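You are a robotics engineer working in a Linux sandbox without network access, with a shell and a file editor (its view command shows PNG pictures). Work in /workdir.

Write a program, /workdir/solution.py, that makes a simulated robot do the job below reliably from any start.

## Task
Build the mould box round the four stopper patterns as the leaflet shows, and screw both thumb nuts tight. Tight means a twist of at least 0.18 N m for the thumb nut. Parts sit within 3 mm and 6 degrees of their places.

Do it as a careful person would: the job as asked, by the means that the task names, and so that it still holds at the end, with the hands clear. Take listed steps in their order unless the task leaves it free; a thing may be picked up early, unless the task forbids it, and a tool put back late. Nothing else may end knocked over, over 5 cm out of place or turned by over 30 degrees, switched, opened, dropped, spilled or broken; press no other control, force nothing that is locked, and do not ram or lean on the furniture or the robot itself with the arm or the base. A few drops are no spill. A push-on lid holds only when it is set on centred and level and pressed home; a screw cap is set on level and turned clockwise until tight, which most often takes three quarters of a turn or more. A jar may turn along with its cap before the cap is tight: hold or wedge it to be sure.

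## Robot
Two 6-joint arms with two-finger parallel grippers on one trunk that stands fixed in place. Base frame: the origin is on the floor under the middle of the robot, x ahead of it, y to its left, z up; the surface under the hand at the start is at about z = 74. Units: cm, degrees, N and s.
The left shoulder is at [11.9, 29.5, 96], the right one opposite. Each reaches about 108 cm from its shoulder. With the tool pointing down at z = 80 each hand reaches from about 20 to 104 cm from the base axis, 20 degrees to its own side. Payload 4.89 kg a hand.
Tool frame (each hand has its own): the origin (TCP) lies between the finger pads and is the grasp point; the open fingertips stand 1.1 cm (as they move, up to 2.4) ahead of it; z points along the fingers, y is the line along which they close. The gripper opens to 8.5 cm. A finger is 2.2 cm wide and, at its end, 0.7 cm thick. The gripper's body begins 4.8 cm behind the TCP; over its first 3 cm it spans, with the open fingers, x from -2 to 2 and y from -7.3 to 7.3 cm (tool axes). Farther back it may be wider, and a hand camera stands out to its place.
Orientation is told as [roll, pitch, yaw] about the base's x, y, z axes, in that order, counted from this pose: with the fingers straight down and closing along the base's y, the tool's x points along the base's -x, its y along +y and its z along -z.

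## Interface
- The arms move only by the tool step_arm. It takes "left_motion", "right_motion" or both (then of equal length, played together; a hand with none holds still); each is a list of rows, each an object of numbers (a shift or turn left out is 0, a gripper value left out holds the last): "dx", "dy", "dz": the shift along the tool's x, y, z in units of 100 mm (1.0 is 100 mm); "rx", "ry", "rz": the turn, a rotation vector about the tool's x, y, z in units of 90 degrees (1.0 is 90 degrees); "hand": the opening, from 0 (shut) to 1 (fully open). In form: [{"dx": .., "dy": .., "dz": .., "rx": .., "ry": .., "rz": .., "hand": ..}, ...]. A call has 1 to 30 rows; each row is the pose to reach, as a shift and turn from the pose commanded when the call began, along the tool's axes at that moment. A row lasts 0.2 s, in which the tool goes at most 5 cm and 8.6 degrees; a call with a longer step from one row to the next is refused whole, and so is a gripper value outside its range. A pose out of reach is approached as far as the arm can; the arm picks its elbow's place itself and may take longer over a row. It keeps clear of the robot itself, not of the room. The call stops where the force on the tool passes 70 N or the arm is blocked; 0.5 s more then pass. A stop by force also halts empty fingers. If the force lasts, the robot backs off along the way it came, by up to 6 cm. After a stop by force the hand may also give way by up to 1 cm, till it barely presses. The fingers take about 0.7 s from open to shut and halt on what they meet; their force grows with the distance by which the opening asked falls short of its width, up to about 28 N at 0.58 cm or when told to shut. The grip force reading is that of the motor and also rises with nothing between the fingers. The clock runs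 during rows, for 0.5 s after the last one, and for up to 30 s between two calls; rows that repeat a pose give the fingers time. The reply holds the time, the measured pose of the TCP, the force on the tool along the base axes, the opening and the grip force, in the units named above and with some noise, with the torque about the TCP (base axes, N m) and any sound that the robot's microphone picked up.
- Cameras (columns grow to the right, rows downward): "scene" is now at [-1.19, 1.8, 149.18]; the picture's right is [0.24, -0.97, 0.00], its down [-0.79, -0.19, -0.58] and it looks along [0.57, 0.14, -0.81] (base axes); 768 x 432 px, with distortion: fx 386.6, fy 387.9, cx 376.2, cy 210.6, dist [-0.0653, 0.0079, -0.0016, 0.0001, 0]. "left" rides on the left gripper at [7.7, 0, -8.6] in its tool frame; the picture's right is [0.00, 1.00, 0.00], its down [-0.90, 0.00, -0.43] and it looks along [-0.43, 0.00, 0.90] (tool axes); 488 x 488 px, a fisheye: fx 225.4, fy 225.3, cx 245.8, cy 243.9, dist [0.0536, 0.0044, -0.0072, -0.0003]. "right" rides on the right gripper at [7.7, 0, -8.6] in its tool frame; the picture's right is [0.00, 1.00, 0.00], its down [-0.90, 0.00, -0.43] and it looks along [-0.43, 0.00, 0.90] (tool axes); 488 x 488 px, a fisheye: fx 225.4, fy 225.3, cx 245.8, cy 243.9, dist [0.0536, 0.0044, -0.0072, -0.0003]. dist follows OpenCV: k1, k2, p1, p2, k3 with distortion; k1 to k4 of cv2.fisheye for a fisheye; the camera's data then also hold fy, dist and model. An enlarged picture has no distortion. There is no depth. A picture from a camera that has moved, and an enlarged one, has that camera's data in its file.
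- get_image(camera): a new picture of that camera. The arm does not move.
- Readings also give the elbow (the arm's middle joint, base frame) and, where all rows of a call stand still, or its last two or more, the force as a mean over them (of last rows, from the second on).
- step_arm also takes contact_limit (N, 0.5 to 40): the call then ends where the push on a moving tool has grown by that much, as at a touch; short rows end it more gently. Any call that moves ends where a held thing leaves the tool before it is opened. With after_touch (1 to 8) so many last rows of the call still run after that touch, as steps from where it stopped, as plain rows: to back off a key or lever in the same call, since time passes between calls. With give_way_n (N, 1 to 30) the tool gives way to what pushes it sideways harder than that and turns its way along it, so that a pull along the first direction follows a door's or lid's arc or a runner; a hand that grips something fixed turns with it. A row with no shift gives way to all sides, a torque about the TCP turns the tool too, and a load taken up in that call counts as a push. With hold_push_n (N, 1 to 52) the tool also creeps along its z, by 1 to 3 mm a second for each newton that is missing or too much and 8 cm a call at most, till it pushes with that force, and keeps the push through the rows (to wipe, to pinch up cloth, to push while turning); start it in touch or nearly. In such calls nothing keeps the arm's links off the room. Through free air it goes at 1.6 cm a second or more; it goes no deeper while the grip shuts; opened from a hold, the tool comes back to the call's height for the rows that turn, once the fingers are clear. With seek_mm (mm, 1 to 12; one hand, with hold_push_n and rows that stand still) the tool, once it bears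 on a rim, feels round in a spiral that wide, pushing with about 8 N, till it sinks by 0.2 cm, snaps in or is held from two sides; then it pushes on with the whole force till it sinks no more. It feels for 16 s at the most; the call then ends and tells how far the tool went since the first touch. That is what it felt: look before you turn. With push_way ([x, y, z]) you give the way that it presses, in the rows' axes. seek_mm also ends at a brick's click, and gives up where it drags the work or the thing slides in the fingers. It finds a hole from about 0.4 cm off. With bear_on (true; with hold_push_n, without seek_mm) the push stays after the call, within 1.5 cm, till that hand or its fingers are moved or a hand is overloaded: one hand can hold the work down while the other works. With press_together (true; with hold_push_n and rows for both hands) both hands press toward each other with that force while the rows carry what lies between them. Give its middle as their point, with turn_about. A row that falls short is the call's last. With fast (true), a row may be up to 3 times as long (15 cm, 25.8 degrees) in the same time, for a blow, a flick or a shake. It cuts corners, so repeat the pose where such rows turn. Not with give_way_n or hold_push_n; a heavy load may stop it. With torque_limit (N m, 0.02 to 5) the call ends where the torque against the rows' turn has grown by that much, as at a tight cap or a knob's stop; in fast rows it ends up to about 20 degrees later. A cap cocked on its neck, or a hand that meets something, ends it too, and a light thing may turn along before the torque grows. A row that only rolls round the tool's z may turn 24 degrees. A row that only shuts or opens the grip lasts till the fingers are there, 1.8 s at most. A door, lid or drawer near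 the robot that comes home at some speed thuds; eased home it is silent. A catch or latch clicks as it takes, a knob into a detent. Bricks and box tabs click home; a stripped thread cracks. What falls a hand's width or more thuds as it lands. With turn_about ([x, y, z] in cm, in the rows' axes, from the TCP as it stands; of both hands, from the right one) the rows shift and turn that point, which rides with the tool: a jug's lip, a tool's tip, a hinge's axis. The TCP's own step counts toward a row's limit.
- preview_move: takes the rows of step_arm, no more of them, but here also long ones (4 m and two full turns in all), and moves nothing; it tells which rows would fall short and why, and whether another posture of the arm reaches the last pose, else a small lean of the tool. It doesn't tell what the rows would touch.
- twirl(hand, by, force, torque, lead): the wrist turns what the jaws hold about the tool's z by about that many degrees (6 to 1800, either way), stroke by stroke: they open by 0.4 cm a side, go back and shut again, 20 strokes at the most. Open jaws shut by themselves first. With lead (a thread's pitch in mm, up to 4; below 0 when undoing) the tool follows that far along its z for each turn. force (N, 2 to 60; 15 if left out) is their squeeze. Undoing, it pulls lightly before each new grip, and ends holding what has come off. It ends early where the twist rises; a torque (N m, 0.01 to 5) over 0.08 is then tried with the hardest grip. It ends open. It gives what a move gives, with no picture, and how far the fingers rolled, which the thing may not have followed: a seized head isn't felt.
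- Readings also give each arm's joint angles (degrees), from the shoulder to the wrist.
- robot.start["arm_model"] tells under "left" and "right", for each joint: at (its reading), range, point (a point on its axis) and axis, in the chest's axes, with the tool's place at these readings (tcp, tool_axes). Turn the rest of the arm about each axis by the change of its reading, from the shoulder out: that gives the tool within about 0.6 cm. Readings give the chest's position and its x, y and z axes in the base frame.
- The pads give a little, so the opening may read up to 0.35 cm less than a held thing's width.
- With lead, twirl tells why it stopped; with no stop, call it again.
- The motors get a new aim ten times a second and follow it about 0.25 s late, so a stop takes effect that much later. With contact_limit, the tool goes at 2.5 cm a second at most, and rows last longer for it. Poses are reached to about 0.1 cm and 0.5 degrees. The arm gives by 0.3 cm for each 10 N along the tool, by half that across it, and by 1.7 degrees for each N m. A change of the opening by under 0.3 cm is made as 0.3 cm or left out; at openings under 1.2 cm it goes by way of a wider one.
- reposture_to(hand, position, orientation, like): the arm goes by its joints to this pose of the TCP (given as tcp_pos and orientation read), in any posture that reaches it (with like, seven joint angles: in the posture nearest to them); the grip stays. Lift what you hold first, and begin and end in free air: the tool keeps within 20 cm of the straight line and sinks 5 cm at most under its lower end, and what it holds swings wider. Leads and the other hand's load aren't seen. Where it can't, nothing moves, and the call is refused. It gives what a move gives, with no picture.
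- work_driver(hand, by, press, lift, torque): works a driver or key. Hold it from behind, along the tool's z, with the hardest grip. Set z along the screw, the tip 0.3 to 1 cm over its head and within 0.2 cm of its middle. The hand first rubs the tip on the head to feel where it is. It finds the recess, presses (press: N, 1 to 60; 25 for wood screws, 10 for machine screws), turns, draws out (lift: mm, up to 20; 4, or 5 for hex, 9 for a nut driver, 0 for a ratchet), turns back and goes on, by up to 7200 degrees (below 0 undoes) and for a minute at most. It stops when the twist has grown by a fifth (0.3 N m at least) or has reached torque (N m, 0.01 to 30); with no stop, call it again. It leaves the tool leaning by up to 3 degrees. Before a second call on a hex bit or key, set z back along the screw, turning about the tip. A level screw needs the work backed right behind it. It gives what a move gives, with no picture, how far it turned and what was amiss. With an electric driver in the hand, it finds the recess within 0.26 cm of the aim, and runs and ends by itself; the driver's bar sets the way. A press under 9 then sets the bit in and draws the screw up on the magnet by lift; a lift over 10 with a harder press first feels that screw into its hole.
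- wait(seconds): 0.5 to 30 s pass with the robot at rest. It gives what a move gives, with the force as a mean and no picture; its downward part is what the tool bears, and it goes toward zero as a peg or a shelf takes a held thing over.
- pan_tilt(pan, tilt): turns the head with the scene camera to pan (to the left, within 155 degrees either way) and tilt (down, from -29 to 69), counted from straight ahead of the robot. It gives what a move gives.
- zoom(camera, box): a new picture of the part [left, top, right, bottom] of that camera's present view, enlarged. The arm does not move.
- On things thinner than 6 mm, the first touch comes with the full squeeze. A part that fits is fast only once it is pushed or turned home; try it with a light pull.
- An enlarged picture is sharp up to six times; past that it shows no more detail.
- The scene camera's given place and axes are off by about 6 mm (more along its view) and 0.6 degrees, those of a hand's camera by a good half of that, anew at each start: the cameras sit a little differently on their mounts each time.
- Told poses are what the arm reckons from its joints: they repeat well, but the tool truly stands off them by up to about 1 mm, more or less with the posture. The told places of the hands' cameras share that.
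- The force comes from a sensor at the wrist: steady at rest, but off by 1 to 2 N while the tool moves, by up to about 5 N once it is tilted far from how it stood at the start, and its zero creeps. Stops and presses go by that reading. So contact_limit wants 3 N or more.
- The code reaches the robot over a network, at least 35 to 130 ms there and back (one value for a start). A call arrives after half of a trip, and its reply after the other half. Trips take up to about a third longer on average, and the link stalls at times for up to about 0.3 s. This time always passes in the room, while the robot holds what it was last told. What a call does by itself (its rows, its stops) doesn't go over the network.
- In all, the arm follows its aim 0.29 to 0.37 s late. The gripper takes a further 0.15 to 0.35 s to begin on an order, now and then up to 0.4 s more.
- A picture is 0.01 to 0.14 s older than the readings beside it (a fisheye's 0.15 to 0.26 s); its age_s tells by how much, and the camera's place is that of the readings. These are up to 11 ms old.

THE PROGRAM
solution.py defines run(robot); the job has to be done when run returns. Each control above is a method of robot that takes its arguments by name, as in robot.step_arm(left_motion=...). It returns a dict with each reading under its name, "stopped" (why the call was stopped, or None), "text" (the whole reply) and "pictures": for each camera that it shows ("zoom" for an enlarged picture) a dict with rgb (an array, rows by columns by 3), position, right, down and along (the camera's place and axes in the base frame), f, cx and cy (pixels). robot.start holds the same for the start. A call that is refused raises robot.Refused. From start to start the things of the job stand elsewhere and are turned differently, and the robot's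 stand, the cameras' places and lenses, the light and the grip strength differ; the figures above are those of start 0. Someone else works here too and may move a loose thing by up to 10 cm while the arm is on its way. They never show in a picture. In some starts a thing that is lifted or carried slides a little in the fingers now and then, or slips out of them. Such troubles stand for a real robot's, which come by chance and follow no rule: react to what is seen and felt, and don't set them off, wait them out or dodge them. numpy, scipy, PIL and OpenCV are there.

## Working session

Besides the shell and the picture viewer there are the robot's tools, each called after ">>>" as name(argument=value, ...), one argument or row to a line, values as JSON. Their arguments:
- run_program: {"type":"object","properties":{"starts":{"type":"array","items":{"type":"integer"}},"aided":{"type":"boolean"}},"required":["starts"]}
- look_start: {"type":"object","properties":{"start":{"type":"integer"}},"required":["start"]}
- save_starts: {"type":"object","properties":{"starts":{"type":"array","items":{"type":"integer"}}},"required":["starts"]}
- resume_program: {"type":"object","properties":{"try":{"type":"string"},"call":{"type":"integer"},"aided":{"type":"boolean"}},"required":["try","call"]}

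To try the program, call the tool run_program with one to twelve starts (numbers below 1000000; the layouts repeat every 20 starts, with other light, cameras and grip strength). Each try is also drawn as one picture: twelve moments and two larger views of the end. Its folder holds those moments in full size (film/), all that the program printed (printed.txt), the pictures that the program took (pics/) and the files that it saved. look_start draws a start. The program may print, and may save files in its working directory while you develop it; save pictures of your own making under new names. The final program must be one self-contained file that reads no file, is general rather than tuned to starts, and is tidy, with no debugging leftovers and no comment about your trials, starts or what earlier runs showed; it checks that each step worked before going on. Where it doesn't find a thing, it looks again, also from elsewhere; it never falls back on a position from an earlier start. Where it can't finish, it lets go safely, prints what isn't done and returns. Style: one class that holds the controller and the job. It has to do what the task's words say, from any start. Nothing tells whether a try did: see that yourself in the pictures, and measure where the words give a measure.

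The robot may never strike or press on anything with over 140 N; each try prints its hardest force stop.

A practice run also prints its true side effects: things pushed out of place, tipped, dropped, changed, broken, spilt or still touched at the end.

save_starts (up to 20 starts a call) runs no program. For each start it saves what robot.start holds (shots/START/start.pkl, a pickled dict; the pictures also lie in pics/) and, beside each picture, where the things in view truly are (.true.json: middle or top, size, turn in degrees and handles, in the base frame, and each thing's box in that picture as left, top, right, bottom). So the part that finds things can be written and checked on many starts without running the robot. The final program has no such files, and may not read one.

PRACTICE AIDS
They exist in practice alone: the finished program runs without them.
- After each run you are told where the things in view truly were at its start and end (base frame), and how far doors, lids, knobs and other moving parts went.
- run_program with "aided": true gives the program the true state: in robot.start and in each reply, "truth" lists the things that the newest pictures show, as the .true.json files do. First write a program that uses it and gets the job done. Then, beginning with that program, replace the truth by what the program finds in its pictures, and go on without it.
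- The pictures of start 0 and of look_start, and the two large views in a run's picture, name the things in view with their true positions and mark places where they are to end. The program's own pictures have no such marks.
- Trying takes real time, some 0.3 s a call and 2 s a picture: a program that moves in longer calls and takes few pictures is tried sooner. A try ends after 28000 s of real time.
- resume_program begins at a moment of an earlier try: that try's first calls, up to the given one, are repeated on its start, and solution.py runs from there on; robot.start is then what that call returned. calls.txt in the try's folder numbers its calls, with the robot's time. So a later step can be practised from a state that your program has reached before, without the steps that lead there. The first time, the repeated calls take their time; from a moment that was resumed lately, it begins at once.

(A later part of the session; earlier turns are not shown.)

```bash
cd /workdir && sed -n 700,1000p src/a_core.py
```

```text
            found.append(((edges - project(trial, carry(plate, points))) * normals).sum(1)[weight > 0.3])
        return np.concatenate(found)

    guess = np.zeros(9 + 3 * len(groups))
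    for scale in (5.0, 0.4):
        guess = least_squares(lambda step: np.r_[scale * np.arcsinh(misses(step) / scale), 2 * step[:6],
                                                 15 * step[9:]], guess).x
    agreed = np.abs(misses(guess)) < 1.0
    return guess[:6], frame @ upright(*guess[6:8], 0, guess[8]), agreed.sum() / max(len(agreed), 100)


def ring_colours(views, frame):
    """How well each ring of the plate (rows) shows each pattern's colour (columns)."""
    shares = np.zeros((len(RING_X), len(PATTERNS)))
    for row, x in enumerate(RING_X):
        spots = [(view, project(view, carry(frame, circle(1.0, DECK, x)))[None]) for view in views]
        shown = sum(pick_pixels(view.free, spot).sum() for view, spot in spots)
        for column, colour in enumerate(PATTERNS):
            shares[row, column] = sum(pick_pixels(colour_score(view, colour) * view.free, spot).sum()
                                      for view, spot in spots) / max(shown, 20)
    return shares


def read_rings(views, frame):
    """The colours of the plate's rings, along its x."""
    colours = [list(PATTERNS)[column] for column in ring_colours(views, frame).argmax(1)]
    if len(set(colours)) < len(PATTERNS):
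        raise LookupError("the rings of the base plate could not be told apart")
    return colours


# ---------------------------------------------------------------------- maps of the table

CELL = 0.3
MAP_X, MAP_Y = np.arange(18, 122, CELL), np.arange(-66, 80, CELL)
MAP_ORIGIN = np.array([MAP_X[0], MAP_Y[0]])
LEVELS = np.array([1.3, 1.95, 2.3, 3.3, 4.7, 6.1, 7.1, 8.6, 9.8, 11, 13, 15, 17, 20, 23, 26, 29, 60])


def from_above(view, image, z):
    """A picture laid out on the map's cells as if all that it shows were at the level z."""
    lens = np.array([[view.focal, 0, view.centre[0]], [0, view.focal, view.centre[1]], [0, 0, 1]])
    cells = np.array([[0, CELL, MAP_X[0]], [CELL, 0, MAP_Y[0]], [0, 0, z], [0, 0, 1]])
    warp = lens @ view.sight[:3] @ cells
    ahead = warp[2, 0] * np.arange(len(MAP_Y)) + warp[2, 1] * np.arange(len(MAP_X))[:, None] + warp[2, 2] > 1
    return ahead * cv2.warpPerspective(image, warp, (len(MAP_Y), len(MAP_X)),
                                       flags=cv2.INTER_LINEAR | cv2.WARP_INVERSE_MAP)


def colour_map(views, colour, levels):
    """For each cell, the share of the views that show the colour there at the levels."""
    total, count = np.zeros((2, len(MAP_X), len(MAP_Y)), np.float32)
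    for view in views:
        for z in levels:
            total += from_above(view, colour_score(view, colour) * view.free, z)
            count += from_above(view, view.free, z)
    return total / np.maximum(count, 0.7 * len(levels))


def footprint(solids, margin=0.0):
    """The map's cells under the solids (base frame)."""
    mask = paint(np.zeros((len(MAP_X), len(MAP_Y)), np.uint8),
                 [((solid[:, :2] - MAP_ORIGIN) / CELL)[:, ::-1] for solid in solids])
    size = 2 * int(round(margin / CELL)) + 1
    return cv2.dilate(mask, cv2.getStructuringElement(cv2.MORPH_ELLIPSE, (size, size))) > 0


def candidates(views, kind, count, where=None):
    """The upright poses on the table at which the views best show a part's colour and plan."""
    foot = TABLE + kind.foot
    evidence = colour_map(views, kind.colour, foot + kind.height * np.array([0.45, 0.7, 0.95]))
    half = int(np.hypot(*kind.half) / CELL + 5)
    best, best_yaw = np.full(evidence.shape, -1.0, np.float32), np.zeros(evidence.shape)
    for yaw in np.arange(0, 180, 2.5) if kind.fold == 180 else [0.0]:
        plan = [(solid[:, :2] / CELL + half)[:, ::-1] for solid in placed(kind, upright(0, 0, 0, yaw))]
        inside = paint(np.zeros((2 * half + 1,) * 2, np.uint8), plan)
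        around = cv2.dilate(inside, np.ones((9, 9))) - cv2.dilate(inside, np.ones((3, 3)))
        response = cv2.filter2D(evidence, -1, (inside / inside.sum() - around / around.sum()).astype(np.float32))
        best_yaw[response > best] = yaw
        best = np.maximum(best, response)
    if where is not None:
        best[~where] = -1
    found = []
    while len(found) < count and best.max() > 0.1:
        i, j = np.unravel_index(best.argmax(), best.shape)
        found.append(upright(MAP_X[i], MAP_Y[j], foot, best_yaw[i, j]))
        best[footprint(placed(kind, found[-1]), 1.0)] = -1
    return found


def confirm(views, kind, frame, slack=0.5):
    """How well the views together show the part near the pose, and the pose they agree on."""
    best, yaws = (0.0, frame), {45: range(-18, 19, 9), 90: range(-45, 45, 15), 180: (-2, -1, 0, 1, 2)}
    for yaw in yaws.get(kind.fold, [0]) if tilt_of(frame) < 10 else [0]:
        trial = frame @ upright(0, 0, 0, yaw)
        hits = sorted(filter(None, (match(view, kind, trial, slack) for view in views)), key=lambda hit: -hit[0])
        hits = hits[:int(np.ceil(0.75 * len(hits)))]
        if hits and np.mean([hit[0] for hit in hits]) > best[0]:
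            place = np.median([hit[1][:3, 3] for hit in hits], axis=0)
            best = (float(np.mean([hit[0] for hit in hits])), pose(place, trial[:3, :3]))
    return best


def carve(views, known):
    """The height of what stands on the table besides the known solids.

    A place is empty down to the lowest level through which the views see the table. What
    hides the table up to its far edge is a leaflet that leans back, and then comes the wall."""
    height = np.full((len(MAP_X), len(MAP_Y)), 8.5, np.float32)
    bare = [np.maximum(colour_score(view, "table"), cover(view, known)) * view.free for view in views]
    for z in (6.0, 4.6, 3.2, 2.2, 1.2, 0.0):
        clear = sum(from_above(view, image, TABLE + z) for view, image in zip(views, bare))
        seen = sum(from_above(view, view.free, TABLE + z) for view in views)
        height[clear > np.clip(0.35 * seen, 0.5, 2.2)] = z
    height = ndimage.grey_opening(height, 3)
    patches, _ = ndimage.label(ndimage.binary_opening(height == 0, np.ones((7, 7))))
    table = patches == np.bincount(patches[patches > 0]).argmax()
    far = np.where(table, MAP_X[:, None], -np.inf).max(0)
    behind = MAP_X[:, None] - np.maximum(far, 60)
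    height = np.where(behind > 0, np.clip(2.6 * behind, 8.5, 29), height)
    height[MAP_X > np.percentile(far[far > 0], 85) + CELL] = 60
    return height


def relief(height, solids):
    """For each of the LEVELS, how far each cell is from anything that rises over the level below."""
    height = height.copy()
    for solid in solids:
        height[footprint([solid]) & (height < solid[:, 2].max() - TABLE)] = solid[:, 2].max() - TABLE
    return np.array([CELL * (cv2.distanceTransform((height <= level).astype(np.uint8), cv2.DIST_L2, 5) - 0.5)
                     for level in np.r_[0.1, LEVELS[:-1]]])


def clearance(ranges, points):
    """How far each point keeps off the things in a relief."""
    rows, columns = np.clip(np.round((points[:, :2] - MAP_ORIGIN) / CELL), 0, np.subtract(ranges.shape[1:], 1)).astype(int).T
    return np.maximum(ranges[:, rows, columns], points[:, 2] - TABLE - LEVELS[:, None]).min(0)


def arm_clearance(ranges, side, tool, points):
    """How far the wrist and the points (tool frame) keep off the things in a relief, and the hand off the table."""
    joints, spread = posture(side, tool).joints, carry(tool, points)
    return min(clearance(ranges, spread).min(), clearance(ranges, joints).min() - 6,
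               spread[points[:, 2] < -3, 2].min() - TABLE, joints[:, 2].min() - 6 - TABLE)


def best_route(ranges, side, start, goal, points):
    """The lowest route on which the points (tool frame) pass over all loose things and keep off the rest."""
    floor = max(TABLE + 11.4 - (points @ tool[2, :3]).min() for tool in (start, goal))
    routes = []
    for lift, back in product((0, 3, 7, 12, 18), (0, 8, 20)):
        path = route(side, start, goal, max(floor, min(start[2, 3], goal[2, 3])) + lift, back)
        rooms = np.array([arm_clearance(ranges, side, tool, points) for tool in path])
        routes.append((5 * (np.maximum(2.5 - rooms, 0) ** 3).sum() + lift / 10 + back / 10, path))
        if rooms.min() > 2.0:
            break
    return min(routes, key=lambda option: option[0])[1]


def make_view(picture, tone, opening, correction):
    """A picture with its camera, its colours against the table's tone and the hand masked out."""
    told = camera_pose(picture)
    log = np.log(cv2.GaussianBlur(picture["rgb"].astype(np.float32), (0, 0), 0.9) + 6)
    tones = (log[..., 0] - log[..., 1] - float(tone[0]) + 0.19, log[..., 2] - log[..., 1] - float(tone[1]) - 0.18,
             log[..., 1] - float(tone[2]))
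    view = SimpleNamespace(told=told, sight=inverse(told @ nudge(correction)), tool=told @ inverse(MOUNT),
                           focal=picture["f"], centre=np.array([picture["cx"], picture["cy"]]) - 0.5,
                           rgb=picture["rgb"], light=np.exp(tone[2]), tones=tones, scores={},
                           free=np.pad(np.ones(np.subtract(log.shape[:2], 4), np.float32), 2))
    return hide(view, [carry(view.tool, solid) for solid in finger_solids(opening) + [PALM]])


def camera_pose(picture):
    left, _, right = np.linalg.svd(np.array([picture[axis] for axis in ("right", "down", "along")]).T)
    return pose(picture["position"], left @ right)


def find_parts(views, wanted, taken):
    """The loose parts that the views show outside the taken solids, the likeliest of each kind first."""
    bare = colour_map(views, "table", [TABLE])
    parts, where = [], ~footprint(taken, 0.5)
    for kind in LOOSE_KINDS:
        found = []
        for frame in candidates(views, kind, wanted[kind.name] + 6, where) if wanted[kind.name] else []:
            quality, frame = confirm(views, kind, frame)
            solids = placed(kind, frame)
            around = footprint(solids, 3.0) & ~footprint(solids, 1.0)
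            quality *= 0.5 + 0.5 * ramp(bare[around].sum() / max(around.sum(), 1), 0.1, 0.45)
            if quality > 0.3:
                found.append(SimpleNamespace(kind=kind, pose=frame, quality=quality))
        found.sort(key=lambda part: -part.quality)
        for part in found[:wanted[kind.name]]:
            where &= ~footprint(placed(kind, part.pose), 0.7)
            parts.append(part)
        for view in views:
            view.scores.pop(kind.colour, None)
    return parts


def find_rack(views, taken):
    """The rack's solids and the walls in its slots, of which either outer row may hold the short ones."""
    fits = []
    for frame, yaw in product(candidates(views, RACKED, 2, ~footprint(taken, 5.0)), (0, 180)):
        frame = frame @ upright(0, 0, 0, yaw)
        near = [view for view in views if match(view, RACKED, frame, 0.1)]
        for search in (0.8, 0.3):
            frame, support = fit(near, RACKED, frame, (0.5, 0.5, 0, 0, 0, 3), search)
        fits.append((support, frame))
    support, frame = max(fits, key=lambda option: option[0], default=(0, None))
    if support < 0.5:
        return [], []
    return [carry(frame, RACK)], [SimpleNamespace(kind=kind, pose=frame @ pose((x, y, 0))) for kind, x, y in SLOTS]


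def patches(views, kind, count):
    """The places on the table at which the views best show a patch of a part's colour and size."""
    evidence = colour_map(views, kind.colour, TABLE + np.array([0.4, 1.2, 2.2]))
    reach = min(kind.size, 4.0) / CELL
    response = ndimage.gaussian_filter(evidence, 0.6 * reach) - ndimage.gaussian_filter(evidence, 1.8 * reach)
    peaks = np.argwhere((response == ndimage.maximum_filter(response, int(2 * reach) + 3)) & (response > 0.03))
    return [MAP_ORIGIN + CELL * peak for peak in sorted(peaks, key=lambda peak: -response[tuple(peak)])[:count]]


def triangulate(views, kind, frame, slack):
    """How well the views show the part turned as in the pose, and the pose shifted to where their rays meet."""
    curvature, qualities = 0.002 * np.eye(3), []
    pull = curvature @ middle_of(kind, frame)
    for view in views:
        hit = match(view, kind, frame, slack)
        if hit and hit[0] > 0:
            eye = inverse(view.sight)[:3, 3]
            ray = middle_of(kind, hit[1]) - eye
            across = hit[0] ** 2 * (np.eye(3) - np.outer(ray, ray) / (ray @ ray))
            curvature, pull = curvature + across, pull + across @ eye
            qualities.append(hit[0])
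    shift = np.linalg.solve(curvature, pull) - middle_of(kind, frame)
    return sum(qualities) / len(views), pose(shift) @ frame


def lying_poses(views, kind, place):
    """For each of a part's rests, the poses near a place that fit the views best."""
    slack, poses = 1.2 + kind.size / 3, []
    for tilt in kind.rests:
        plain = not kind.fold and tilt in (0, 180)
        period = kind.fold if tilt in (0, 180) else 180 if kind.ends_alike and tilt == 90 else 360
        trials = [triangulate(views, kind, on_table(kind, upright(*place, 0, yaw) @ turned(kind, (tilt, 0, 0))), slack)
                  for yaw in ([0] if plain else np.arange(0, period, min(50 / kind.size, 15)))]
        best = max(range(len(trials)), key=lambda index: trials[index][0])
        poses.append(trials[best])
        if period == 360:
            poses.append(trials[(best + len(trials) // 2) % len(trials)])
    return [frame for quality, frame in poses if quality > max(0.15, 0.6 * max(pair[0] for pair in poses))]


def locate(views, kind):
    """The pose of a part that may have fallen, or None if the views do not show one."""
    found = []
    for place in patches(views, kind, 4):
        spot = np.r_[place, TABLE + 1]
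        near = [view for view in views if pick_pixels(view.free, project(view, circle(1, spot[2], *place))[None]).any()]
        near = sorted(near, key=lambda view: np.linalg.norm(inverse(view.sight)[:3, 3] - spot))[:4]
        for frame in lying_poses(near, kind, place) if near else []:
            aloft = heights(kind, frame).min() - TABLE
            if aloft < 0.8 and not kind.flat:
                frame, spread = on_table(kind, frame), (0.5, 0.5, 0.03, 1.0, 1.0, 10)
            else:
                spread = (0.5, 0.5, 0.5, 8, 8, 8)
            for search in (0.7, 0.25):
                frame, support = fit(near, kind, frame, spread, search, base_axes=True)
            hits = [hit[0] for hit in (match(view, kind, frame, 0.05) for view in near) if hit]
            dev.log("   rest", kind.name, middle_of(kind, frame), "tilt", tilt_of(frame), "yaw", yaw_of(frame), "aloft", aloft, heights(kind, frame).min() - TABLE, "q", np.array(hits), "sup", support)  # DEV
            if hits and np.mean(hits) > 0.35 and support > 0.45 and -0.5 < heights(kind, frame).min() - TABLE < 9:
                found.append((np.mean(hits) + support, frame))
    return max(found, key=lambda option: option[0])[1] if found else None
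```

```bash
cd /workdir && sed -n 1,370p src/b_job.py
```

```text
# ---------------------------------------------------------------------- the job

SURVEY_LANES = {"left": (54, 34, 14), "right": (-42, -23, -4)}
SURVEY_STOPS = ((44, 0), (61, 0), (77, 0), (80, 20))    # x and lean
SURVEY_Z = 108.0
CLEAR_Z = TABLE + 11.5      # over every loose thing
ROW_UNITS = np.array([10, 10, 10, 90, 90, 90])
PLAY = np.array([0.1, 0.1, 0.1, 0.35, 0.35, 0.35])
GAPE = 1.4                  # how much wider than a part the fingers open
PITCH = 1.0                 # mm, of the studs' thread
NUT_GAP = 0.2               # left under each nut till both are on
SNUG, TIGHT = 0.06, 0.26    # N m
ATTEMPTS = 10


class MouldBuilder:
    """The controller of the two arms, and the job that it does with them.

    One arm works at a time while the other is parked. A step that goes wrong raises
    RuntimeError, or LookupError where a thing is not where it was seen last."""

    def __init__(self, robot):
        self.robot, self.now = robot, robot.start
        self.side = "right"
        self.lens = {side: robot.start["pictures"][side] for side in SIDES}
        self.bias = {side: np.zeros(3) for side in SIDES}
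        self.aim = {side: self.tool(side) for side in SIDES}
        self.correction = {side: np.zeros(6) for side in SIDES}
        self.tone = {side: np.array([0.19, -0.18, 4.5]) for side in SIDES}
        self.plate = self.height = self.held = None
        self.trail = None       # where the part in work was last
        self.seats, self.parts, self.rack, self.failed_grips = [], [], [], []
        self.tight = False

    # ------------------------------------------------------------------ moving

    def tool(self, side=None):
        side = side or self.side
        axes = Rotation.from_euler("xyz", self.now[f"{side}_orientation"], degrees=True).as_matrix()
        return pose(self.now[f"{side}_tcp_pos"] + self.bias[side], axes @ TOOL_DOWN)

    def opening(self):
        return self.now[f"{self.side}_gripper_width"]

    def take(self, reply, aim=None):
        """Takes in a reply. Rows count from the commanded pose, which the arm is within its play of."""
        start, self.now = self.tool()[:3, 3], reply
        if aim is None or reply["stopped"]:
            self.aim[self.side] = self.tool()
        else:
            miss = step_of(inverse(aim) @ self.tool())
            self.aim[self.side] = aim @ nudge(miss - 0.7 * np.clip(miss, -PLAY, PLAY))
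        if self.held:
            way = self.tool()[:3, 3] - start
            self.trail = start + way * max(0.5, 1 - 6 / (np.linalg.norm(way) + 1e-6))
            if self.opening() < 0.2 or "left the tool" in (reply["stopped"] or ""):
                kind, self.held = self.held.kind, None
                raise LookupError(f"the {kind.name} slipped out of the fingers")
        return reply["stopped"]

    def step(self, shifts, opening=None, **options):
        """One call of step_arm, with a row for each shift of the commanded pose."""
        rows = [dict(zip(("dx", "dy", "dz", "rx", "ry", "rz"), (step_of(shift) / ROW_UNITS).tolist()))
                for shift in shifts]
        if opening is not None:
            rows[0]["hand"] = float(np.clip(opening / WIDE_OPEN, 0, 1))
        reply = self.robot.step_arm(**{f"{self.side}_motion": rows}, **options)
        dev.step(self, reply, len(rows), options, self.aim[self.side] @ shifts[-1])  # DEV
        return self.take(reply, None if "hold_push_n" in options else self.aim[self.side] @ shifts[-1])

    def follow(self, path, opening=None, rest=0, **options):
        """Takes the tool through the poses and rests at the last. Tells why it stopped short, if so."""
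        path = list(path) + [path[-1]] * rest
        while path:
            aim = self.aim[self.side]
            path[:1] = between(self.side, aim, path[0], stride=4.9)
            shifts = list(takewhile(lambda shift: np.linalg.norm(turn_vector(shift)) < 165,
                                    (inverse(aim) @ tool for tool in path[:30])))
            stopped = self.step(shifts, opening, **options)
            if stopped:
                return stopped
            if np.linalg.norm((self.tool() - path[len(shifts) - 1])[:3, 3]) > 1.5:
                return "it fell short"
            del path[:len(shifts)]
        return None

    def move(self, goal, stride=4.0, **options):
        path = between(self.side, self.aim[self.side], goal, stride)
        return self.follow([pulled_in(self.side, tool) for tool in path], **options)

    def lift(self, height, stride=0.6, **options):
        return self.move(drawn_back(self.aim[self.side], height), stride, **options)

    def press(self, force, rows=6, **options):
        """Pushes straight down with a force."""
        self.step([pose()] * rows, hold_push_n=force, push_way=(-self.tool()[2, :3]).tolist(), **options)

    def set_opening(self, opening):
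        self.step([pose()], opening)

    def built_solids(self):
        return placed(STUDS, self.plate) + [solid for seat in self.seats if seat.filled
                                            for solid in placed(seat.kind, self.plate @ seat.pose)]

    def loose_solids(self, but=None):
        return [solid for part in self.parts if part is not but for solid in placed(part.kind, part.pose)]

    def held_solids(self):
        return placed(self.held.kind, self.tool() @ self.held.grip) if self.held else []

    def known_solids(self, but=None):
        return self.loose_solids(but) + self.built_solids() + placed(PLATE, self.plate) + self.rack

    def hand_and_load(self, opening):
        """Points all over the hand and what it holds, in the tool frame."""
        load = placed(self.held.kind, self.held.grip) if self.held else []
        return np.vstack([hand_points(round(opening + 0.3))] + [edge_points(solid) for solid in load])

    def travel(self, goal, opening=None):
        """Goes up, across and down to a pose by the lowest way that keeps off everything."""
        if self.height is None:
            path = route(self.side, self.aim[self.side], goal, SURVEY_Z, 0)
        else:
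            path = best_route(relief(self.height, self.known_solids()), self.side, self.aim[self.side], goal,
                              self.hand_and_load(max(self.opening(), opening or 0)))
        if opening is not None and self.tool()[2, 3] < CLEAR_Z + 2:
            rise = sum(gap(tool, path[0]) < 0.1 for tool in path)
            stopped = self.follow(path[:rise]) or self.follow(path[rise - 1:], opening, rest=3)
        else:
            stopped = self.follow(path, opening, rest=3)
        if stopped:
            raise RuntimeError(f"the {self.side} arm was stopped on its way: {stopped}")

    def park(self):
        self.travel(hand_pose((42, 62 * SIDES[self.side], SURVEY_Z), 0))

    def take_turn(self, side):
        if self.side != side:
            self.park()
        self.side = side

    # ------------------------------------------------------------------ looking

    def look(self, point, radius):
        """An enlarged view from the working hand of what lies within radius of a point."""
        lens = self.lens[self.side]
        x, y, z = carry(inverse(self.tool() @ MOUNT), point)
        angle = np.arctan2(np.hypot(x, y), z)
        middle = (lens["cx"], lens["cy"]) + lens["f"] * angle * np.array([x, y]) / max(np.hypot(x, y), 1e-6)
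        half = int(np.clip(lens["f"] * np.arctan2(radius, np.linalg.norm([x, y, z])), 41, 125))
        left, top = (int(np.clip(place, half + 40, len(lens["rgb"]) - half - 40)) - half for place in middle)
        box = [left, top, left + 2 * half, top + 2 * half]
        picture = self.robot.zoom(camera=self.side, box=box)["pictures"]["zoom"]
        tone = table_tone(picture["rgb"])
        if tone is not None:
            self.tone[self.side] = tone
        view = make_view(picture, self.tone[self.side], self.opening(), self.correction[self.side])
        drift = 0.15 * np.clip((view.tool - self.tool())[:3, 3], -0.2, 0.2)
        self.bias[self.side] += drift
        self.aim[self.side] = pose(drift) @ self.aim[self.side]
        dev.picture(self, view, picture)  # DEV
        return view

    def scan(self):
        """Views of the whole table, each arm's of its own half."""
        views = {side: [] for side in SIDES}
        for side in SIDES:
            self.take_turn(side)
            self.travel(hand_pose((SURVEY_STOPS[0][0], SURVEY_LANES[side][0], SURVEY_Z), 0), WIDE_OPEN)
            for lane, y in enumerate(SURVEY_LANES[side]):
                for x, lean in SURVEY_STOPS[::-1] if lane % 2 else SURVEY_STOPS:
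                    if self.move(hand_pose((x, y, SURVEY_Z), 0, lean), rest=1) is None:
                        views[side].append(self.look((x + 3 + 0.8 * lean, y, TABLE), 30))
        return views

    def views_round(self, point, radius):
        """Views of a place from four sides."""
        if not self.held and point[1] * SIDES[self.side] < -12:
            self.take_turn(other_side(self.side))
        views = []
        for i, j in QUARTERS:
            x = np.clip(point[0] + 7, 48, 68) + 9 * i
            self.travel(hand_pose((x, point[1] + 9 * j, TABLE + 27), 0, 20 * (point[0] - x > 15)),
                        None if self.held else WIDE_OPEN)
            views.append(hide(self.look(point, radius), self.held_solids()))
        return views

    def survey(self):
        """Finds the plate, the loose parts and all else that stands on the table."""
        views = self.scan()
        everything = views["left"] + views["right"]
        found = candidates(everything, PLATE, 4)
        scores = [ring_colours(everything, frame).max(0).min() for frame in found]
        if max(scores, default=0) < 0.2:
            raise LookupError("the base plate was not found")
        self.plate = found[int(np.argmax(scores))]
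        for side in reversed(SIDES):
            self.calibrate(side)
            for view in views[side]:
                view.sight = inverse(view.told @ nudge(self.correction[side]))
        self.seats = make_seats(read_rings(everything, self.plate))
        self.parts = find_parts(everything, Counter(seat.kind.name for seat in self.seats), placed(PLATE, self.plate))
        self.rack = find_rack(self.parts)
        self.height = carve(everything, self.known_solids())
        dev.survey(self)  # DEV

    def calibrate(self, side):
        """Finds how the hand's camera sits, from views of the plate at several turns and places."""
        self.take_turn(side)
        middle, groups = carry(self.plate, (0, 0, DECK)), []
        heading = np.degrees(np.arctan2(middle[1] - 42 * SIDES[side], middle[0] - 6)) + 12 * SIDES[side]
        for shift, turns in (((0, 11, 31), [0]), ((0, 0, 31), (-120, 0, 120)), ((0, 0, 14), (120, 0, -120)),
                             ((0, -11, 31), [0])):
            groups.append([])
            for angle in turns:
                if self.move(hand_pose(middle + turn((0, 0, heading)) @ shift, heading + angle), rest=3) is None:
                    groups[-1].append(hide(self.look(middle, 15), placed(STUDS, self.plate)))
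        correction, plate, support = calibrate(groups, self.plate)
        dev.log("calibrated", side, correction, plate[:2, 3], yaw_of(plate), support)  # DEV
        if support < 0.6:
            raise LookupError("the base plate could not be measured")
        self.correction[side], self.plate = correction, plate

    def measure(self, part):
        """Measures a loose part from where the hand is. Tells whether it is about where it was thought to be."""
        kind, before = part.kind, part.pose
        view = self.look(middle_of(kind, before), max(6.5, kind.size + 2))
        quality, frame = confirm([view], kind, before, slack=1.0)
        if tilt_of(before) < 10:
            spread = (0.5, 0.5, 0.6 * (kind is FUNNEL), 3 * (kind in WALLS), 0, 8 * bool(kind.fold))
        else:
            spread = (0.5, 0.5, 0, 0, 0, 8 * (tilt_of(before) < 170 or bool(kind.fold)))
        frame, support = fit([view], kind, frame, spread, search=0.35, base_axes=tilt_of(before) >= 10)
        dev.fit(self, "part", view, kind, before, frame, quality, support)  # DEV
        if quality < 0.35 or support < 0.4:
            raise LookupError(f"the {kind.name} is not where it was")
        part.pose = frame
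        return (np.linalg.norm(middle_of(kind, before) - middle_of(kind, frame)) < 0.7
                and np.linalg.norm(turn_vector(inverse(before) @ frame)) < 8)

    def measure_plate(self, seat):
        """Measures the plate from over a seat. Tells whether it is about where it was."""
        middle = carry(self.plate, (0.6 * seat.pose[0, 3], 0.6 * seat.pose[1, 3], DECK))
        view = hide(self.look(middle, 14), self.built_solids() + self.held_solids())
        level = upright(*self.plate[:2, 3], TABLE, yaw_of(self.plate))
        frame, support = fit([view], PLATE, level, (0.5, 0.5, 0.1, 0, 0, 2), search=0.5)
        dev.fit(self, "plate", view, PLATE, self.plate, frame, 0, support)  # DEV
        if support > 0.55:
            self.plate = frame
        return support > 0.55

    def find_plate_again(self):
        """Looks for the plate round where it was."""
        views, fits = self.views_round(self.plate[:3, 3], 24), []
        for frame in [self.plate] + candidates(views, PLATE, 3):
            frame = frame @ upright(0, 0, 0, 180 * (abs(wrap(yaw_of(frame) - yaw_of(self.plate))) > 90))
            for search in (1.5, 0.5):
                frame, support = fit(views, PLATE, frame, (2, 2, 0, 0, 0, 5), search)
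            fits.append((support, frame))
        support, frame = max(fits, key=lambda option: option[0])
        dev.log("plate again", frame[:3, 3], yaw_of(frame), support)  # DEV
        if support < 0.3:
            raise LookupError("the base plate was not found again")
        self.plate = frame

    def find_again(self, kind):
        """The pose of a part, looked for round where it was last or else over the whole table, or None."""
        def locate_in(views):
            others = self.loose_solids() + self.built_solids() + placed(PLATE, self.plate) * (kind in WALLS)
            views = [hide(view, others) for view in views]
            return dev.located(self, views, kind, locate(views, kind))  # DEV
            return locate(views, kind)

        for near in [self.trail, None][self.trail is None:]:
            frame = locate_in(sum(self.scan().values(), []) if near is None else self.views_round(near, 20))
            if frame is not None:
                frame = locate_in(self.views_round(middle_of(kind, frame), kind.size + 3))
            if frame is not None:
                return frame
        return None

    def look_at_held(self):
        kind = self.held.kind
        if kind.flat and not self.held.edgewise:
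            return self.look(carry(self.tool(), (0.55 * kind.half[0], 0, 2)), 0.7 * kind.half[0] + 2)
        return self.look(middle_of(kind, self.tool() @ self.held.grip), max(4.0, kind.size + 0.5))

    def fit_held(self, view, guess, spread):
        """How the held part sits in the tool's frame, and the share of its edges that agree."""
        frame, support = fit([view], self.held.kind, view.tool @ guess, spread, search=0.35)
        dev.fit(self, "held", view, self.held.kind, view.tool @ guess, frame, 0, support)  # DEV
        return inverse(view.tool) @ frame, support

    def note_grip(self, standing):
        """Measures the part between the fingers, which may still stand where its height is known."""
        view = self.look_at_held()
        spread = (0.1, 0.2, 0.003, 0.3, 0.1, 0.5) if standing else (0.1, 0.2, 0.1, 1.5, 1.5, 0.5)
        grip, support = self.fit_held(view, self.held.grip, spread)
        if support > 0.5:
            self.held.grip = grip
        self.held.seen, _ = self.fit_held(view, self.held.grip, slide_spread(self.held.kind))

    def check_grip(self):
        """Follows up a slide of the held part in the fingers."""
        view, spread = self.look_at_held(), slide_spread(self.held.kind)
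        _, still = self.fit_held(view, self.held.seen, spread / 60)
        seen, support = self.fit_held(view, self.held.seen, spread)
        if support < 0.5:
            frame, wider = fit([view], self.held.kind, view.tool @ self.held.seen, 3 * spread, search=1.0)
            seen, support = (inverse(view.tool) @ frame, wider) if wider > support else (seen, support)
        if support > max(0.5, still + 0.2):
            dev.log("SLIDE", step_of(inverse(self.held.seen) @ seen))  # DEV
            self.held.askew |= tilt_of(inverse(self.held.seen) @ seen) > 2.5
            self.held.grip = seen @ inverse(self.held.seen) @ self.held.grip
            self.held.seen = seen

    def inspect(self, seat, gap_left=0.0):
        """Tells whether the part sits in its seat, looking from a second side if the first view leaves doubt."""
        kind, frame, views = seat.kind, raised(self.plate @ seat.pose, gap_left), []
        for shift, play in ((None, 0.06), ((0, 6, 0), 0.2), ((0, -12, 0), 0.2)):
            if shift is None:
                self.lift(max(CLEAR_Z + 4 - self.tool()[2, 3], 4), stride=2, rest=3)
            else:
                self.travel(self.aim[self.side] @ pose(shift))
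            views.append(self.look(middle_of(kind, frame), max(5.0, kind.size + 2)))
            seen, support = fit(views, kind, frame, (play, play, 0.4, 2, 2, 2 * bool(kind.fold)))
            dev.fit(self, "seated", views[-1], kind, frame, seen, 0, support)  # DEV
            if support > 0.6 and is_home(kind, frame, seen):
                return True
        return False

    # ------------------------------------------------------------------ planning

    def place_option(self, seat, side, grasp):
        """The cost, the pose on the plate and the pinch with which the arm best seats a part after a grasp.

        The pose is None where the part has to be laid down again first."""
        kind, options = seat.kind, []
        if grasp.edgewise:
            return 0, None, edge_pinch(kind)
        direct = grasp.steps == 0 and (seat.roomy or abs(grasp.pitch) + abs(grasp.slant) < 10)
        for angle in seat.turns if direct else ():
            spot = seat.pose @ upright(0, 0, 0, angle)
            pinch = pinch_pose(kind, grasp.slant, grasp.pitch, seat.aside * spot[1, 0])
            tool = self.plate @ spot @ pinch
            if reachable(side, tool) and reachable(side, raised(tool, seat.depth + 4)):
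                options.append((strain(side, tool), spot, pinch))
        return min(options, key=lambda option: option[0], default=(6, None, pinch_pose(kind, grasp.slant, grasp.pitch)))

    def plan(self, seat, parts):
        """The part, the arm and the grasp that have the most room and take the fewest steps."""
        best, options = None, {}
        for part in parts:
            ranges = relief(self.height, self.known_solids(but=part))
            for grasp, side in product(grasps(part.kind, part.pose), SIDES):
                if best and best.cost < grasp.cost:
                    break
                key = (side, grasp.edgewise, grasp.slant, round(grasp.pitch))
                cost, spot, pinch = options[key] = options.get(key) or self.place_option(seat, side, grasp)
                _, tool = gripping_pose(part.kind, part.pose, grasp, pinch)
                if reachable(side, tool) and reachable(side, raised(tool, 4)):
                    room = arm_clearance(ranges, side, tool, hand_points(round(grasp.width + GAPE, 1)))
                    failures = sum(gap(tool, other) < 2 and np.linalg.norm(turn_vector(inverse(tool) @ other)) < 25
                                   for other in self.failed_grips)
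                    cost += grasp.cost + strain(side, tool) + crowding(room) + 0.3 * (side != self.side) + 4 * failures
                    if not best or cost < best.cost:
                        best = SimpleNamespace(part=part, side=side, grasp=grasp, pinch=pinch, spot=spot, cost=cost)
                        best.room = room  # DEV
```

```bash
cd /workdir && sed -n 370,720p src/b_job.py
```

```text
                        best.room = room  # DEV
        if not best:
            raise LookupError(f"no {seat.kind.name} is within reach")
        dev.log("plan", seat.kind.name, best.side, middle_of(seat.kind, best.part.pose), "pitch", best.grasp.pitch, "slant", best.grasp.slant, "edge", best.grasp.edgewise, "steps", best.grasp.steps, "room", best.room, "cost", best.cost, "direct", best.spot is not None)  # DEV
        return best

    def free_spot(self):
        """A pose for the held part on the bare table, as nearly upright as the grip allows.

        Both arms reach it easily, and there is room for the hand on either side of it."""
        kind, grip = self.held.kind, self.held.grip
        lean = np.degrees(np.arctan2(grip[2, 0], -grip[2, 2]))
        rest = turned(kind, (90, 0, 0) if self.held.edgewise else (0, 90 * np.sign(lean) * ((abs(lean) + 33) // 90), 0))
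        ranges, spots = relief(self.height, self.known_solids()), []
        points = self.hand_and_load(self.opening() + GAPE)
        for x, y in product(range(38, 76, 3), range(-30, 31, 3)):
            room = clearance(ranges, np.array([[x, y, TABLE]]))[0]
            for yaw in range(0, 360, 30) if room > 3.5 and np.hypot(x - 6, abs(y) + 42) < 88 else ():
                frame = on_table(kind, upright(x, y, 0, yaw) @ rest)
                tool = frame @ inverse(grip)
                if reachable(self.side, tool):
                    opposite = upright(x, y, 0, 180) @ pose((-x, -y, 0)) @ tool
                    spots.append((crowding(arm_clearance(ranges, self.side, tool, points) - 0.5) - min(room, 8) / 2
                                  + 0.3 * crowding(clearance(ranges, carry(opposite, points)).min() - 0.5)
                                  + strain(self.side, tool) + gap(tool, self.tool()) / 50, frame))
        if not spots:
            raise RuntimeError("there is no room on the table to set the part down")
        return min(spots, key=lambda spot: spot[0])[1]

    # ------------------------------------------------------------------ handling

    def approach(self, seat):
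        """Brings the open fingers just over a part for the seat, and gives the plan for gripping it."""
        def over(height):
            _, tool = gripping_pose(kind, part.pose, plan.grasp, plan.pinch)
            return drawn_back(tool, height - carry(tool, fingertips(plan.grasp.width + GAPE))[:, 2].min())

        kind = seat.kind
        plan = self.plan(seat, [part for part in self.parts if part.kind is kind])
        part = plan.part
        self.parts = [other for other in self.parts if other is not part]
        for _ in range(4):
            self.trail = middle_of(kind, part.pose)
            self.take_turn(plan.side)
            top = heights(kind, part.pose).max()
            self.travel(raised(over(top + 1), max(CLEAR_Z - top - 1, 1)), plan.grasp.width + GAPE)
            if self.measure(part):
                self.lower(over(top + 1), stride=1.0, rest=2)
                if self.measure(part):
                    return plan
            plan = self.plan(seat, [part])
        raise LookupError(f"the {kind.name} did not stay in its place")

    def lower(self, goal, **options):
        """Goes to a pose through what should be free air."""
        if self.move(goal, contact_limit=6, **options):
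            self.failed_grips.append(goal)
            self.lift(2)
            raise RuntimeError(f"the {self.side} hand met something")

    def fetch(self, seat):
        """Picks up a part for the seat, and gives its pose on the plate, or None if it needs another grip."""
        kind, plan = seat.kind, self.approach(seat)
        frame, tool = gripping_pose(kind, plan.part.pose, plan.grasp, plan.pinch)
        if np.linalg.norm((self.tool() - tool)[:3, 3]) > 2.5:
            self.lower(drawn_back(tool, 1.0), stride=0.5)
        self.lower(tool, stride=0.3, rest=2)
        self.set_opening(0)
        if abs(self.opening() - plan.grasp.width) > 0.25:
            self.failed_grips.append(tool)
            self.release()
            raise LookupError(f"the fingers missed the {kind.name}")
        grip = inverse(plan.pinch)
        grip[[0, 2], 3] = (inverse(self.tool()) @ frame)[[0, 2], 3]
        self.held = SimpleNamespace(kind=kind, grip=grip, edgewise=plan.grasp.edgewise, askew=tilt_of(frame) > 1)
        self.note_grip(standing=not self.held.askew)
        if self.lift(3, contact_limit=20):
            self.release()
            raise RuntimeError(f"the {kind.name} is stuck")
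        dev.lifted(self)  # DEV
        return plan.spot

    def release(self):
        """Opens the fingers a little and draws them off."""
        self.held = None
        self.set_opening(self.opening() + 0.8)
        self.lift(3)

    def hand_over(self):
        """Passes a flat part that is held by its edges to the other hand, which takes it by its faces."""
        kind, giver, taker = self.held.kind, self.side, other_side(self.side)
        tool, pinch = meeting(kind, giver, taker, self.held.grip)
        self.travel(tool)
        self.check_grip()
        held, frame = self.held, self.tool() @ self.held.grip
        self.side, self.held = taker, None
        try:
            self.travel(frame @ pinch @ pose((0, 0, -9)), kind.width + GAPE + 0.4)
            self.move(frame @ pinch @ pose((0, 0, -3)), stride=1.0, rest=1, contact_limit=6)
            if not self.move(frame @ pinch, stride=0.3, rest=2, contact_limit=5):
                self.set_opening(0)
            if abs(self.opening() - kind.width) > 0.2:
                self.move(frame @ pinch @ pose((0, 0, -9)), stride=1.0, opening=kind.width + GAPE)
                raise RuntimeError(f"the {taker} hand missed the {kind.name}")
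        except RuntimeError:
            self.take_turn(giver)
            self.held = held
            raise
        self.side = giver
        self.set_opening(kind.height + GAPE)
        self.move(self.aim[giver] @ pose((0, 0, -9)), stride=1.0)
        self.take_turn(taker)
        side_up = turned(kind, (180 * (pinch[2, 2] > 0), 0, 0))
        self.held = SimpleNamespace(kind=kind, grip=inverse(pinch) @ side_up, edgewise=False, askew=True)
        self.note_grip(standing=False)

    def touch_down(self):
        """Lowers the held part onto a free spot of the table. A flat part is pressed till it stands square."""
        kind, frame = self.held.kind, self.free_spot()
        self.travel(raised(frame, CLEAR_Z - TABLE) @ inverse(self.held.grip))
        self.check_grip()
        tool = frame @ inverse(self.held.grip)
        tool = raised(tool, max(TABLE - carry(tool, fingertips(self.opening()))[:, 2].min(), 0))
        if not self.move(raised(tool, 0.8), stride=1.0, contact_limit=6):
            self.move(raised(tool, -0.8), stride=0.08, contact_limit=4)
        if kind.flat and not self.held.edgewise:
            self.press(15, rows=10)
            now = self.tool() @ self.held.grip
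            self.held.grip = inverse(self.tool()) @ upright(*now[:2, 3], TABLE, yaw_of(now))
            self.press(2)
            self.note_grip(standing=True)
            self.held.askew = False
        return on_table(kind, pose((self.tool() @ self.held.grip)[:3, 3], frame[:3, :3]))

    def set_down(self):
        """Leaves the held part on the table."""
        if self.held.edgewise:
            self.hand_over()
        part = SimpleNamespace(kind=self.held.kind, pose=self.touch_down())
        self.release()
        self.parts.append(part)
        self.trail = None

    def deliver(self, seat, spot):
        """Takes the held part to its seat and puts it in, from a new look each time that it does not go."""
        def goal():
            return self.plate @ spot @ inverse(self.held.grip)

        def ready():
            if not self.measure_plate(seat):
                self.find_plate_again()
                return False
            self.check_grip()
            return not (self.held.askew and seat.kind in WALLS)

        for _ in range(4):
            if self.held.askew and seat.kind in WALLS:
                self.touch_down()
            self.travel(raised(goal(), CLEAR_Z + 0.5 - TABLE - spot[2, 3]))
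            if not ready():
                continue
            self.move(raised(goal(), self.tool()[2, 3] - goal()[2, 3]))
            self.lower(raised(goal(), seat.depth + 0.8), stride=1.0, rest=3)
            if not ready():
                continue
            if seat.kind in WALLS:
                done = self.slide_in(seat, spot)
            else:
                self.move(raised(goal(), seat.depth + 0.5), stride=0.15, rest=1, contact_limit=6)
                done = self.screw_on(seat, goal()) if seat.kind is NUT else self.insert(seat, goal())
            if done:
                return
            self.lift(goal()[2, 3] + seat.depth + 1.5 - self.tool()[2, 3], stride=0.3, contact_limit=20)
            self.held.askew = True
        raise RuntimeError(f"the {seat.kind.name} did not go home")

    def short_of(self, goal):
        return self.tool()[2, 3] - goal[2, 3]

    def insert(self, seat, goal):
        """Lowers the held part onto its pin or into its hole, feeling for it if need be. Tells whether it is home."""
        if not self.move(raised(goal, max(seat.depth - 0.6, 0.3)), stride=0.1, contact_limit=5):
            self.move(raised(goal, -0.6), stride=0.1, contact_limit=6)
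        dev.log("touch: left", self.short_of(goal), "of", seat.depth)  # DEV
        force = 8 if seat.kind is DOME else 12
        if self.short_of(goal) > 0.35:
            self.press(force, rows=5, seek_mm=3)
            dev.log("sought: left", self.short_of(goal))  # DEV
        self.press(force)
        dev.log("pressed: left", self.short_of(goal), "off", (inverse(goal) @ self.tool())[:3, 3])  # DEV
        if self.short_of(goal) > 0.35:
            return False
        self.release()
        return True

    def slide_in(self, seat, spot):
        """Threads the held wall into its slots and slides it down. Tells whether it is home."""
        stations = [self.plate @ spot @ frame @ inverse(self.held.grip) for frame in threading(seat.kind, seat.depth)]
        goal, path = self.plate @ spot @ inverse(self.held.grip), []
        for start, end in zip([self.aim[self.side]] + stations, stations):
            path += between(self.side, start, end, stride=0.14) + [end] * 2
        if not self.follow(path, contact_limit=8) and not self.move(raised(goal, 0.5), stride=0.3, contact_limit=8):
            self.move(raised(goal, -0.6), stride=0.1, contact_limit=8)
        dev.log("touch: left", self.short_of(goal), "of", seat.depth)  # DEV
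        if self.short_of(goal) < 0.8:
            self.press(14)
            dev.log("pressed: left", self.short_of(goal), "off", (inverse(goal) @ self.tool())[:3, 3])  # DEV
        if self.short_of(goal) > 0.35:
            return False
        self.release()
        return True

    def twirl(self, by, torque):
        """Turns the nut between the fingers by an angle. Tells whether it took the torque before that."""
        for _ in range(8):
            reply = self.robot.twirl(hand=self.side, by=float(np.clip(by, -1800, 1800)), force=15, torque=torque,
                                     lead=float(np.sign(by) * PITCH))
            dev.step(self, reply, 0, "twirl %d %.2f" % (by, torque), self.tool())  # DEV
            if self.take(reply):
                return "twist" in reply["stopped"]
            by -= np.sign(by) * abs(reply["fingers rolled"])
            if abs(by) < 45:
                break
        return False

    def screw_on(self, seat, goal):
        """Starts the held nut on its stud and runs it down close to the bar. Tells whether it caught."""
        self.move(raised(goal, seat.depth - 0.8), stride=0.08, contact_limit=4)
        dev.log("touch: left", self.short_of(goal), "of", seat.depth)  # DEV
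        if self.short_of(goal) > seat.depth - 0.05:
            self.press(8, rows=5, seek_mm=2)
        self.step([nudge((0, 0, 0, 0, 0, angle)) for angle in range(10, 121, 10)], hold_push_n=4)
        dev.log("turned: left", self.short_of(goal))  # DEV
        if self.short_of(goal) > seat.depth - 0.1:
            return False
        self.held = None
        self.twirl(3600 * max(self.short_of(goal) - NUT_GAP, 0.1) / PITCH, SNUG)
        dev.log("twirled: left", self.short_of(goal))  # DEV
        self.lift(3)
        return True

    def reach_nut(self, seat):
        """Puts the open fingers of the handier arm round a nut on its stud."""
        def tool():
            return raised(self.plate @ spot @ pinch_pose(NUT, 0), 0.25)

        plumb = SimpleNamespace(edgewise=False, steps=0, slant=0, pitch=0)
        options = {side: self.place_option(seat, side, plumb) for side in SIDES}
        self.take_turn(min(SIDES, key=lambda side: options[side][0] + 1.0 * (side != self.side)))
        spot = options[self.side][1]
        if spot is None:
            raise RuntimeError("a thumb nut is out of reach")
        for _ in range(3):
            self.travel(raised(tool(), 3), NUT.width + GAPE)
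            if self.measure_plate(seat):
                self.move(raised(tool(), 2), stride=0.5, rest=1)
                self.lower(tool(), stride=0.3, rest=2)
                return
            self.find_plate_again()
        raise LookupError("the base plate did not stay in its place")

    def tighten(self):
        """Tightens the nuts by turns, since one alone would lever the bar up off the far wall."""
        first, second = (seat for seat in self.seats if seat.kind is NUT)
        self.reach_nut(second)
        self.twirl(3600, SNUG)
        self.twirl(-180, TIGHT)
        self.lift(3)
        held_firm = 0
        for seat in (first, second) * 3:
            self.reach_nut(seat)
            held_firm = held_firm + 1 if self.twirl(3600, TIGHT) else 0
            self.lift(3)
            self.inspect(seat)  # DEV
            if held_firm >= 3:
                self.tight = True
                return
        raise RuntimeError("the thumb nuts did not come tight")

    def install(self, seat):
        """Fills a seat. Whatever goes wrong, it sets down what it holds, finds the part again and starts over."""
        kind, trouble = seat.kind, "it needed too many grips"
        gap_left = NUT_GAP * (kind is NUT)
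        for _ in range(ATTEMPTS):
            try:
                if self.held:
                    self.set_down()
                if self.trail is not None or not any(part.kind is kind for part in self.parts):
                    frame, self.trail = self.find_again(kind), None
                    if frame is not None and is_home(kind, raised(self.plate @ seat.pose, gap_left), frame):
                        seat.filled = True
                        return
                    self.parts += [] if frame is None else [SimpleNamespace(kind=kind, pose=frame)]
                spot = self.fetch(seat)
                if spot is not None:
                    self.deliver(seat, spot)
                    if self.inspect(seat, gap_left):
                        seat.filled, self.trail = True, None
                        return
                    dev.log("TROUBLE not seated")  # DEV
            except (RuntimeError, LookupError) as error:
                trouble = error
                dev.log("TROUBLE", repr(trouble))  # DEV
        raise RuntimeError(f"the {kind.name} could not be put in: {trouble}")

    def finish(self):
        """Lets go of what is still held, takes the hand clear and tells what is not done."""
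        try:
            if self.held:
                self.touch_down()
                self.release()
            self.park()
        except (RuntimeError, LookupError, self.robot.Refused) as trouble:
            print(f"Could not clear away: {trouble}")
        missing = Counter(seat.kind.name for seat in self.seats if not seat.filled)
        if not self.seats:
            print("Not done: nothing has been built.")
        elif missing or not self.tight:
            print("Not done:", ", ".join([f"{count} x {name}" for name, count in missing.items()]
                                         + ["tightening the thumb nuts"] * (not self.tight)))
        else:
            print("The mould box is built and both thumb nuts are tight.")

    def run(self):
        try:
            self.survey()
            for seat in self.seats:
                if seat.kind is FUNNEL:
                    dev.log("===== tighten")  # DEV
                    self.tighten()
                dev.log("=====", seat.kind.name, seat.pose[:2, 3])  # DEV
                self.install(seat)
        except (RuntimeError, LookupError, self.robot.Refused) as trouble:
            print(f"Stopped: {trouble}")
        self.finish()


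def run(robot):
    dev.run(MouldBuilder, robot)  # DEV
    return  # DEV
    MouldBuilder(robot).run()
```

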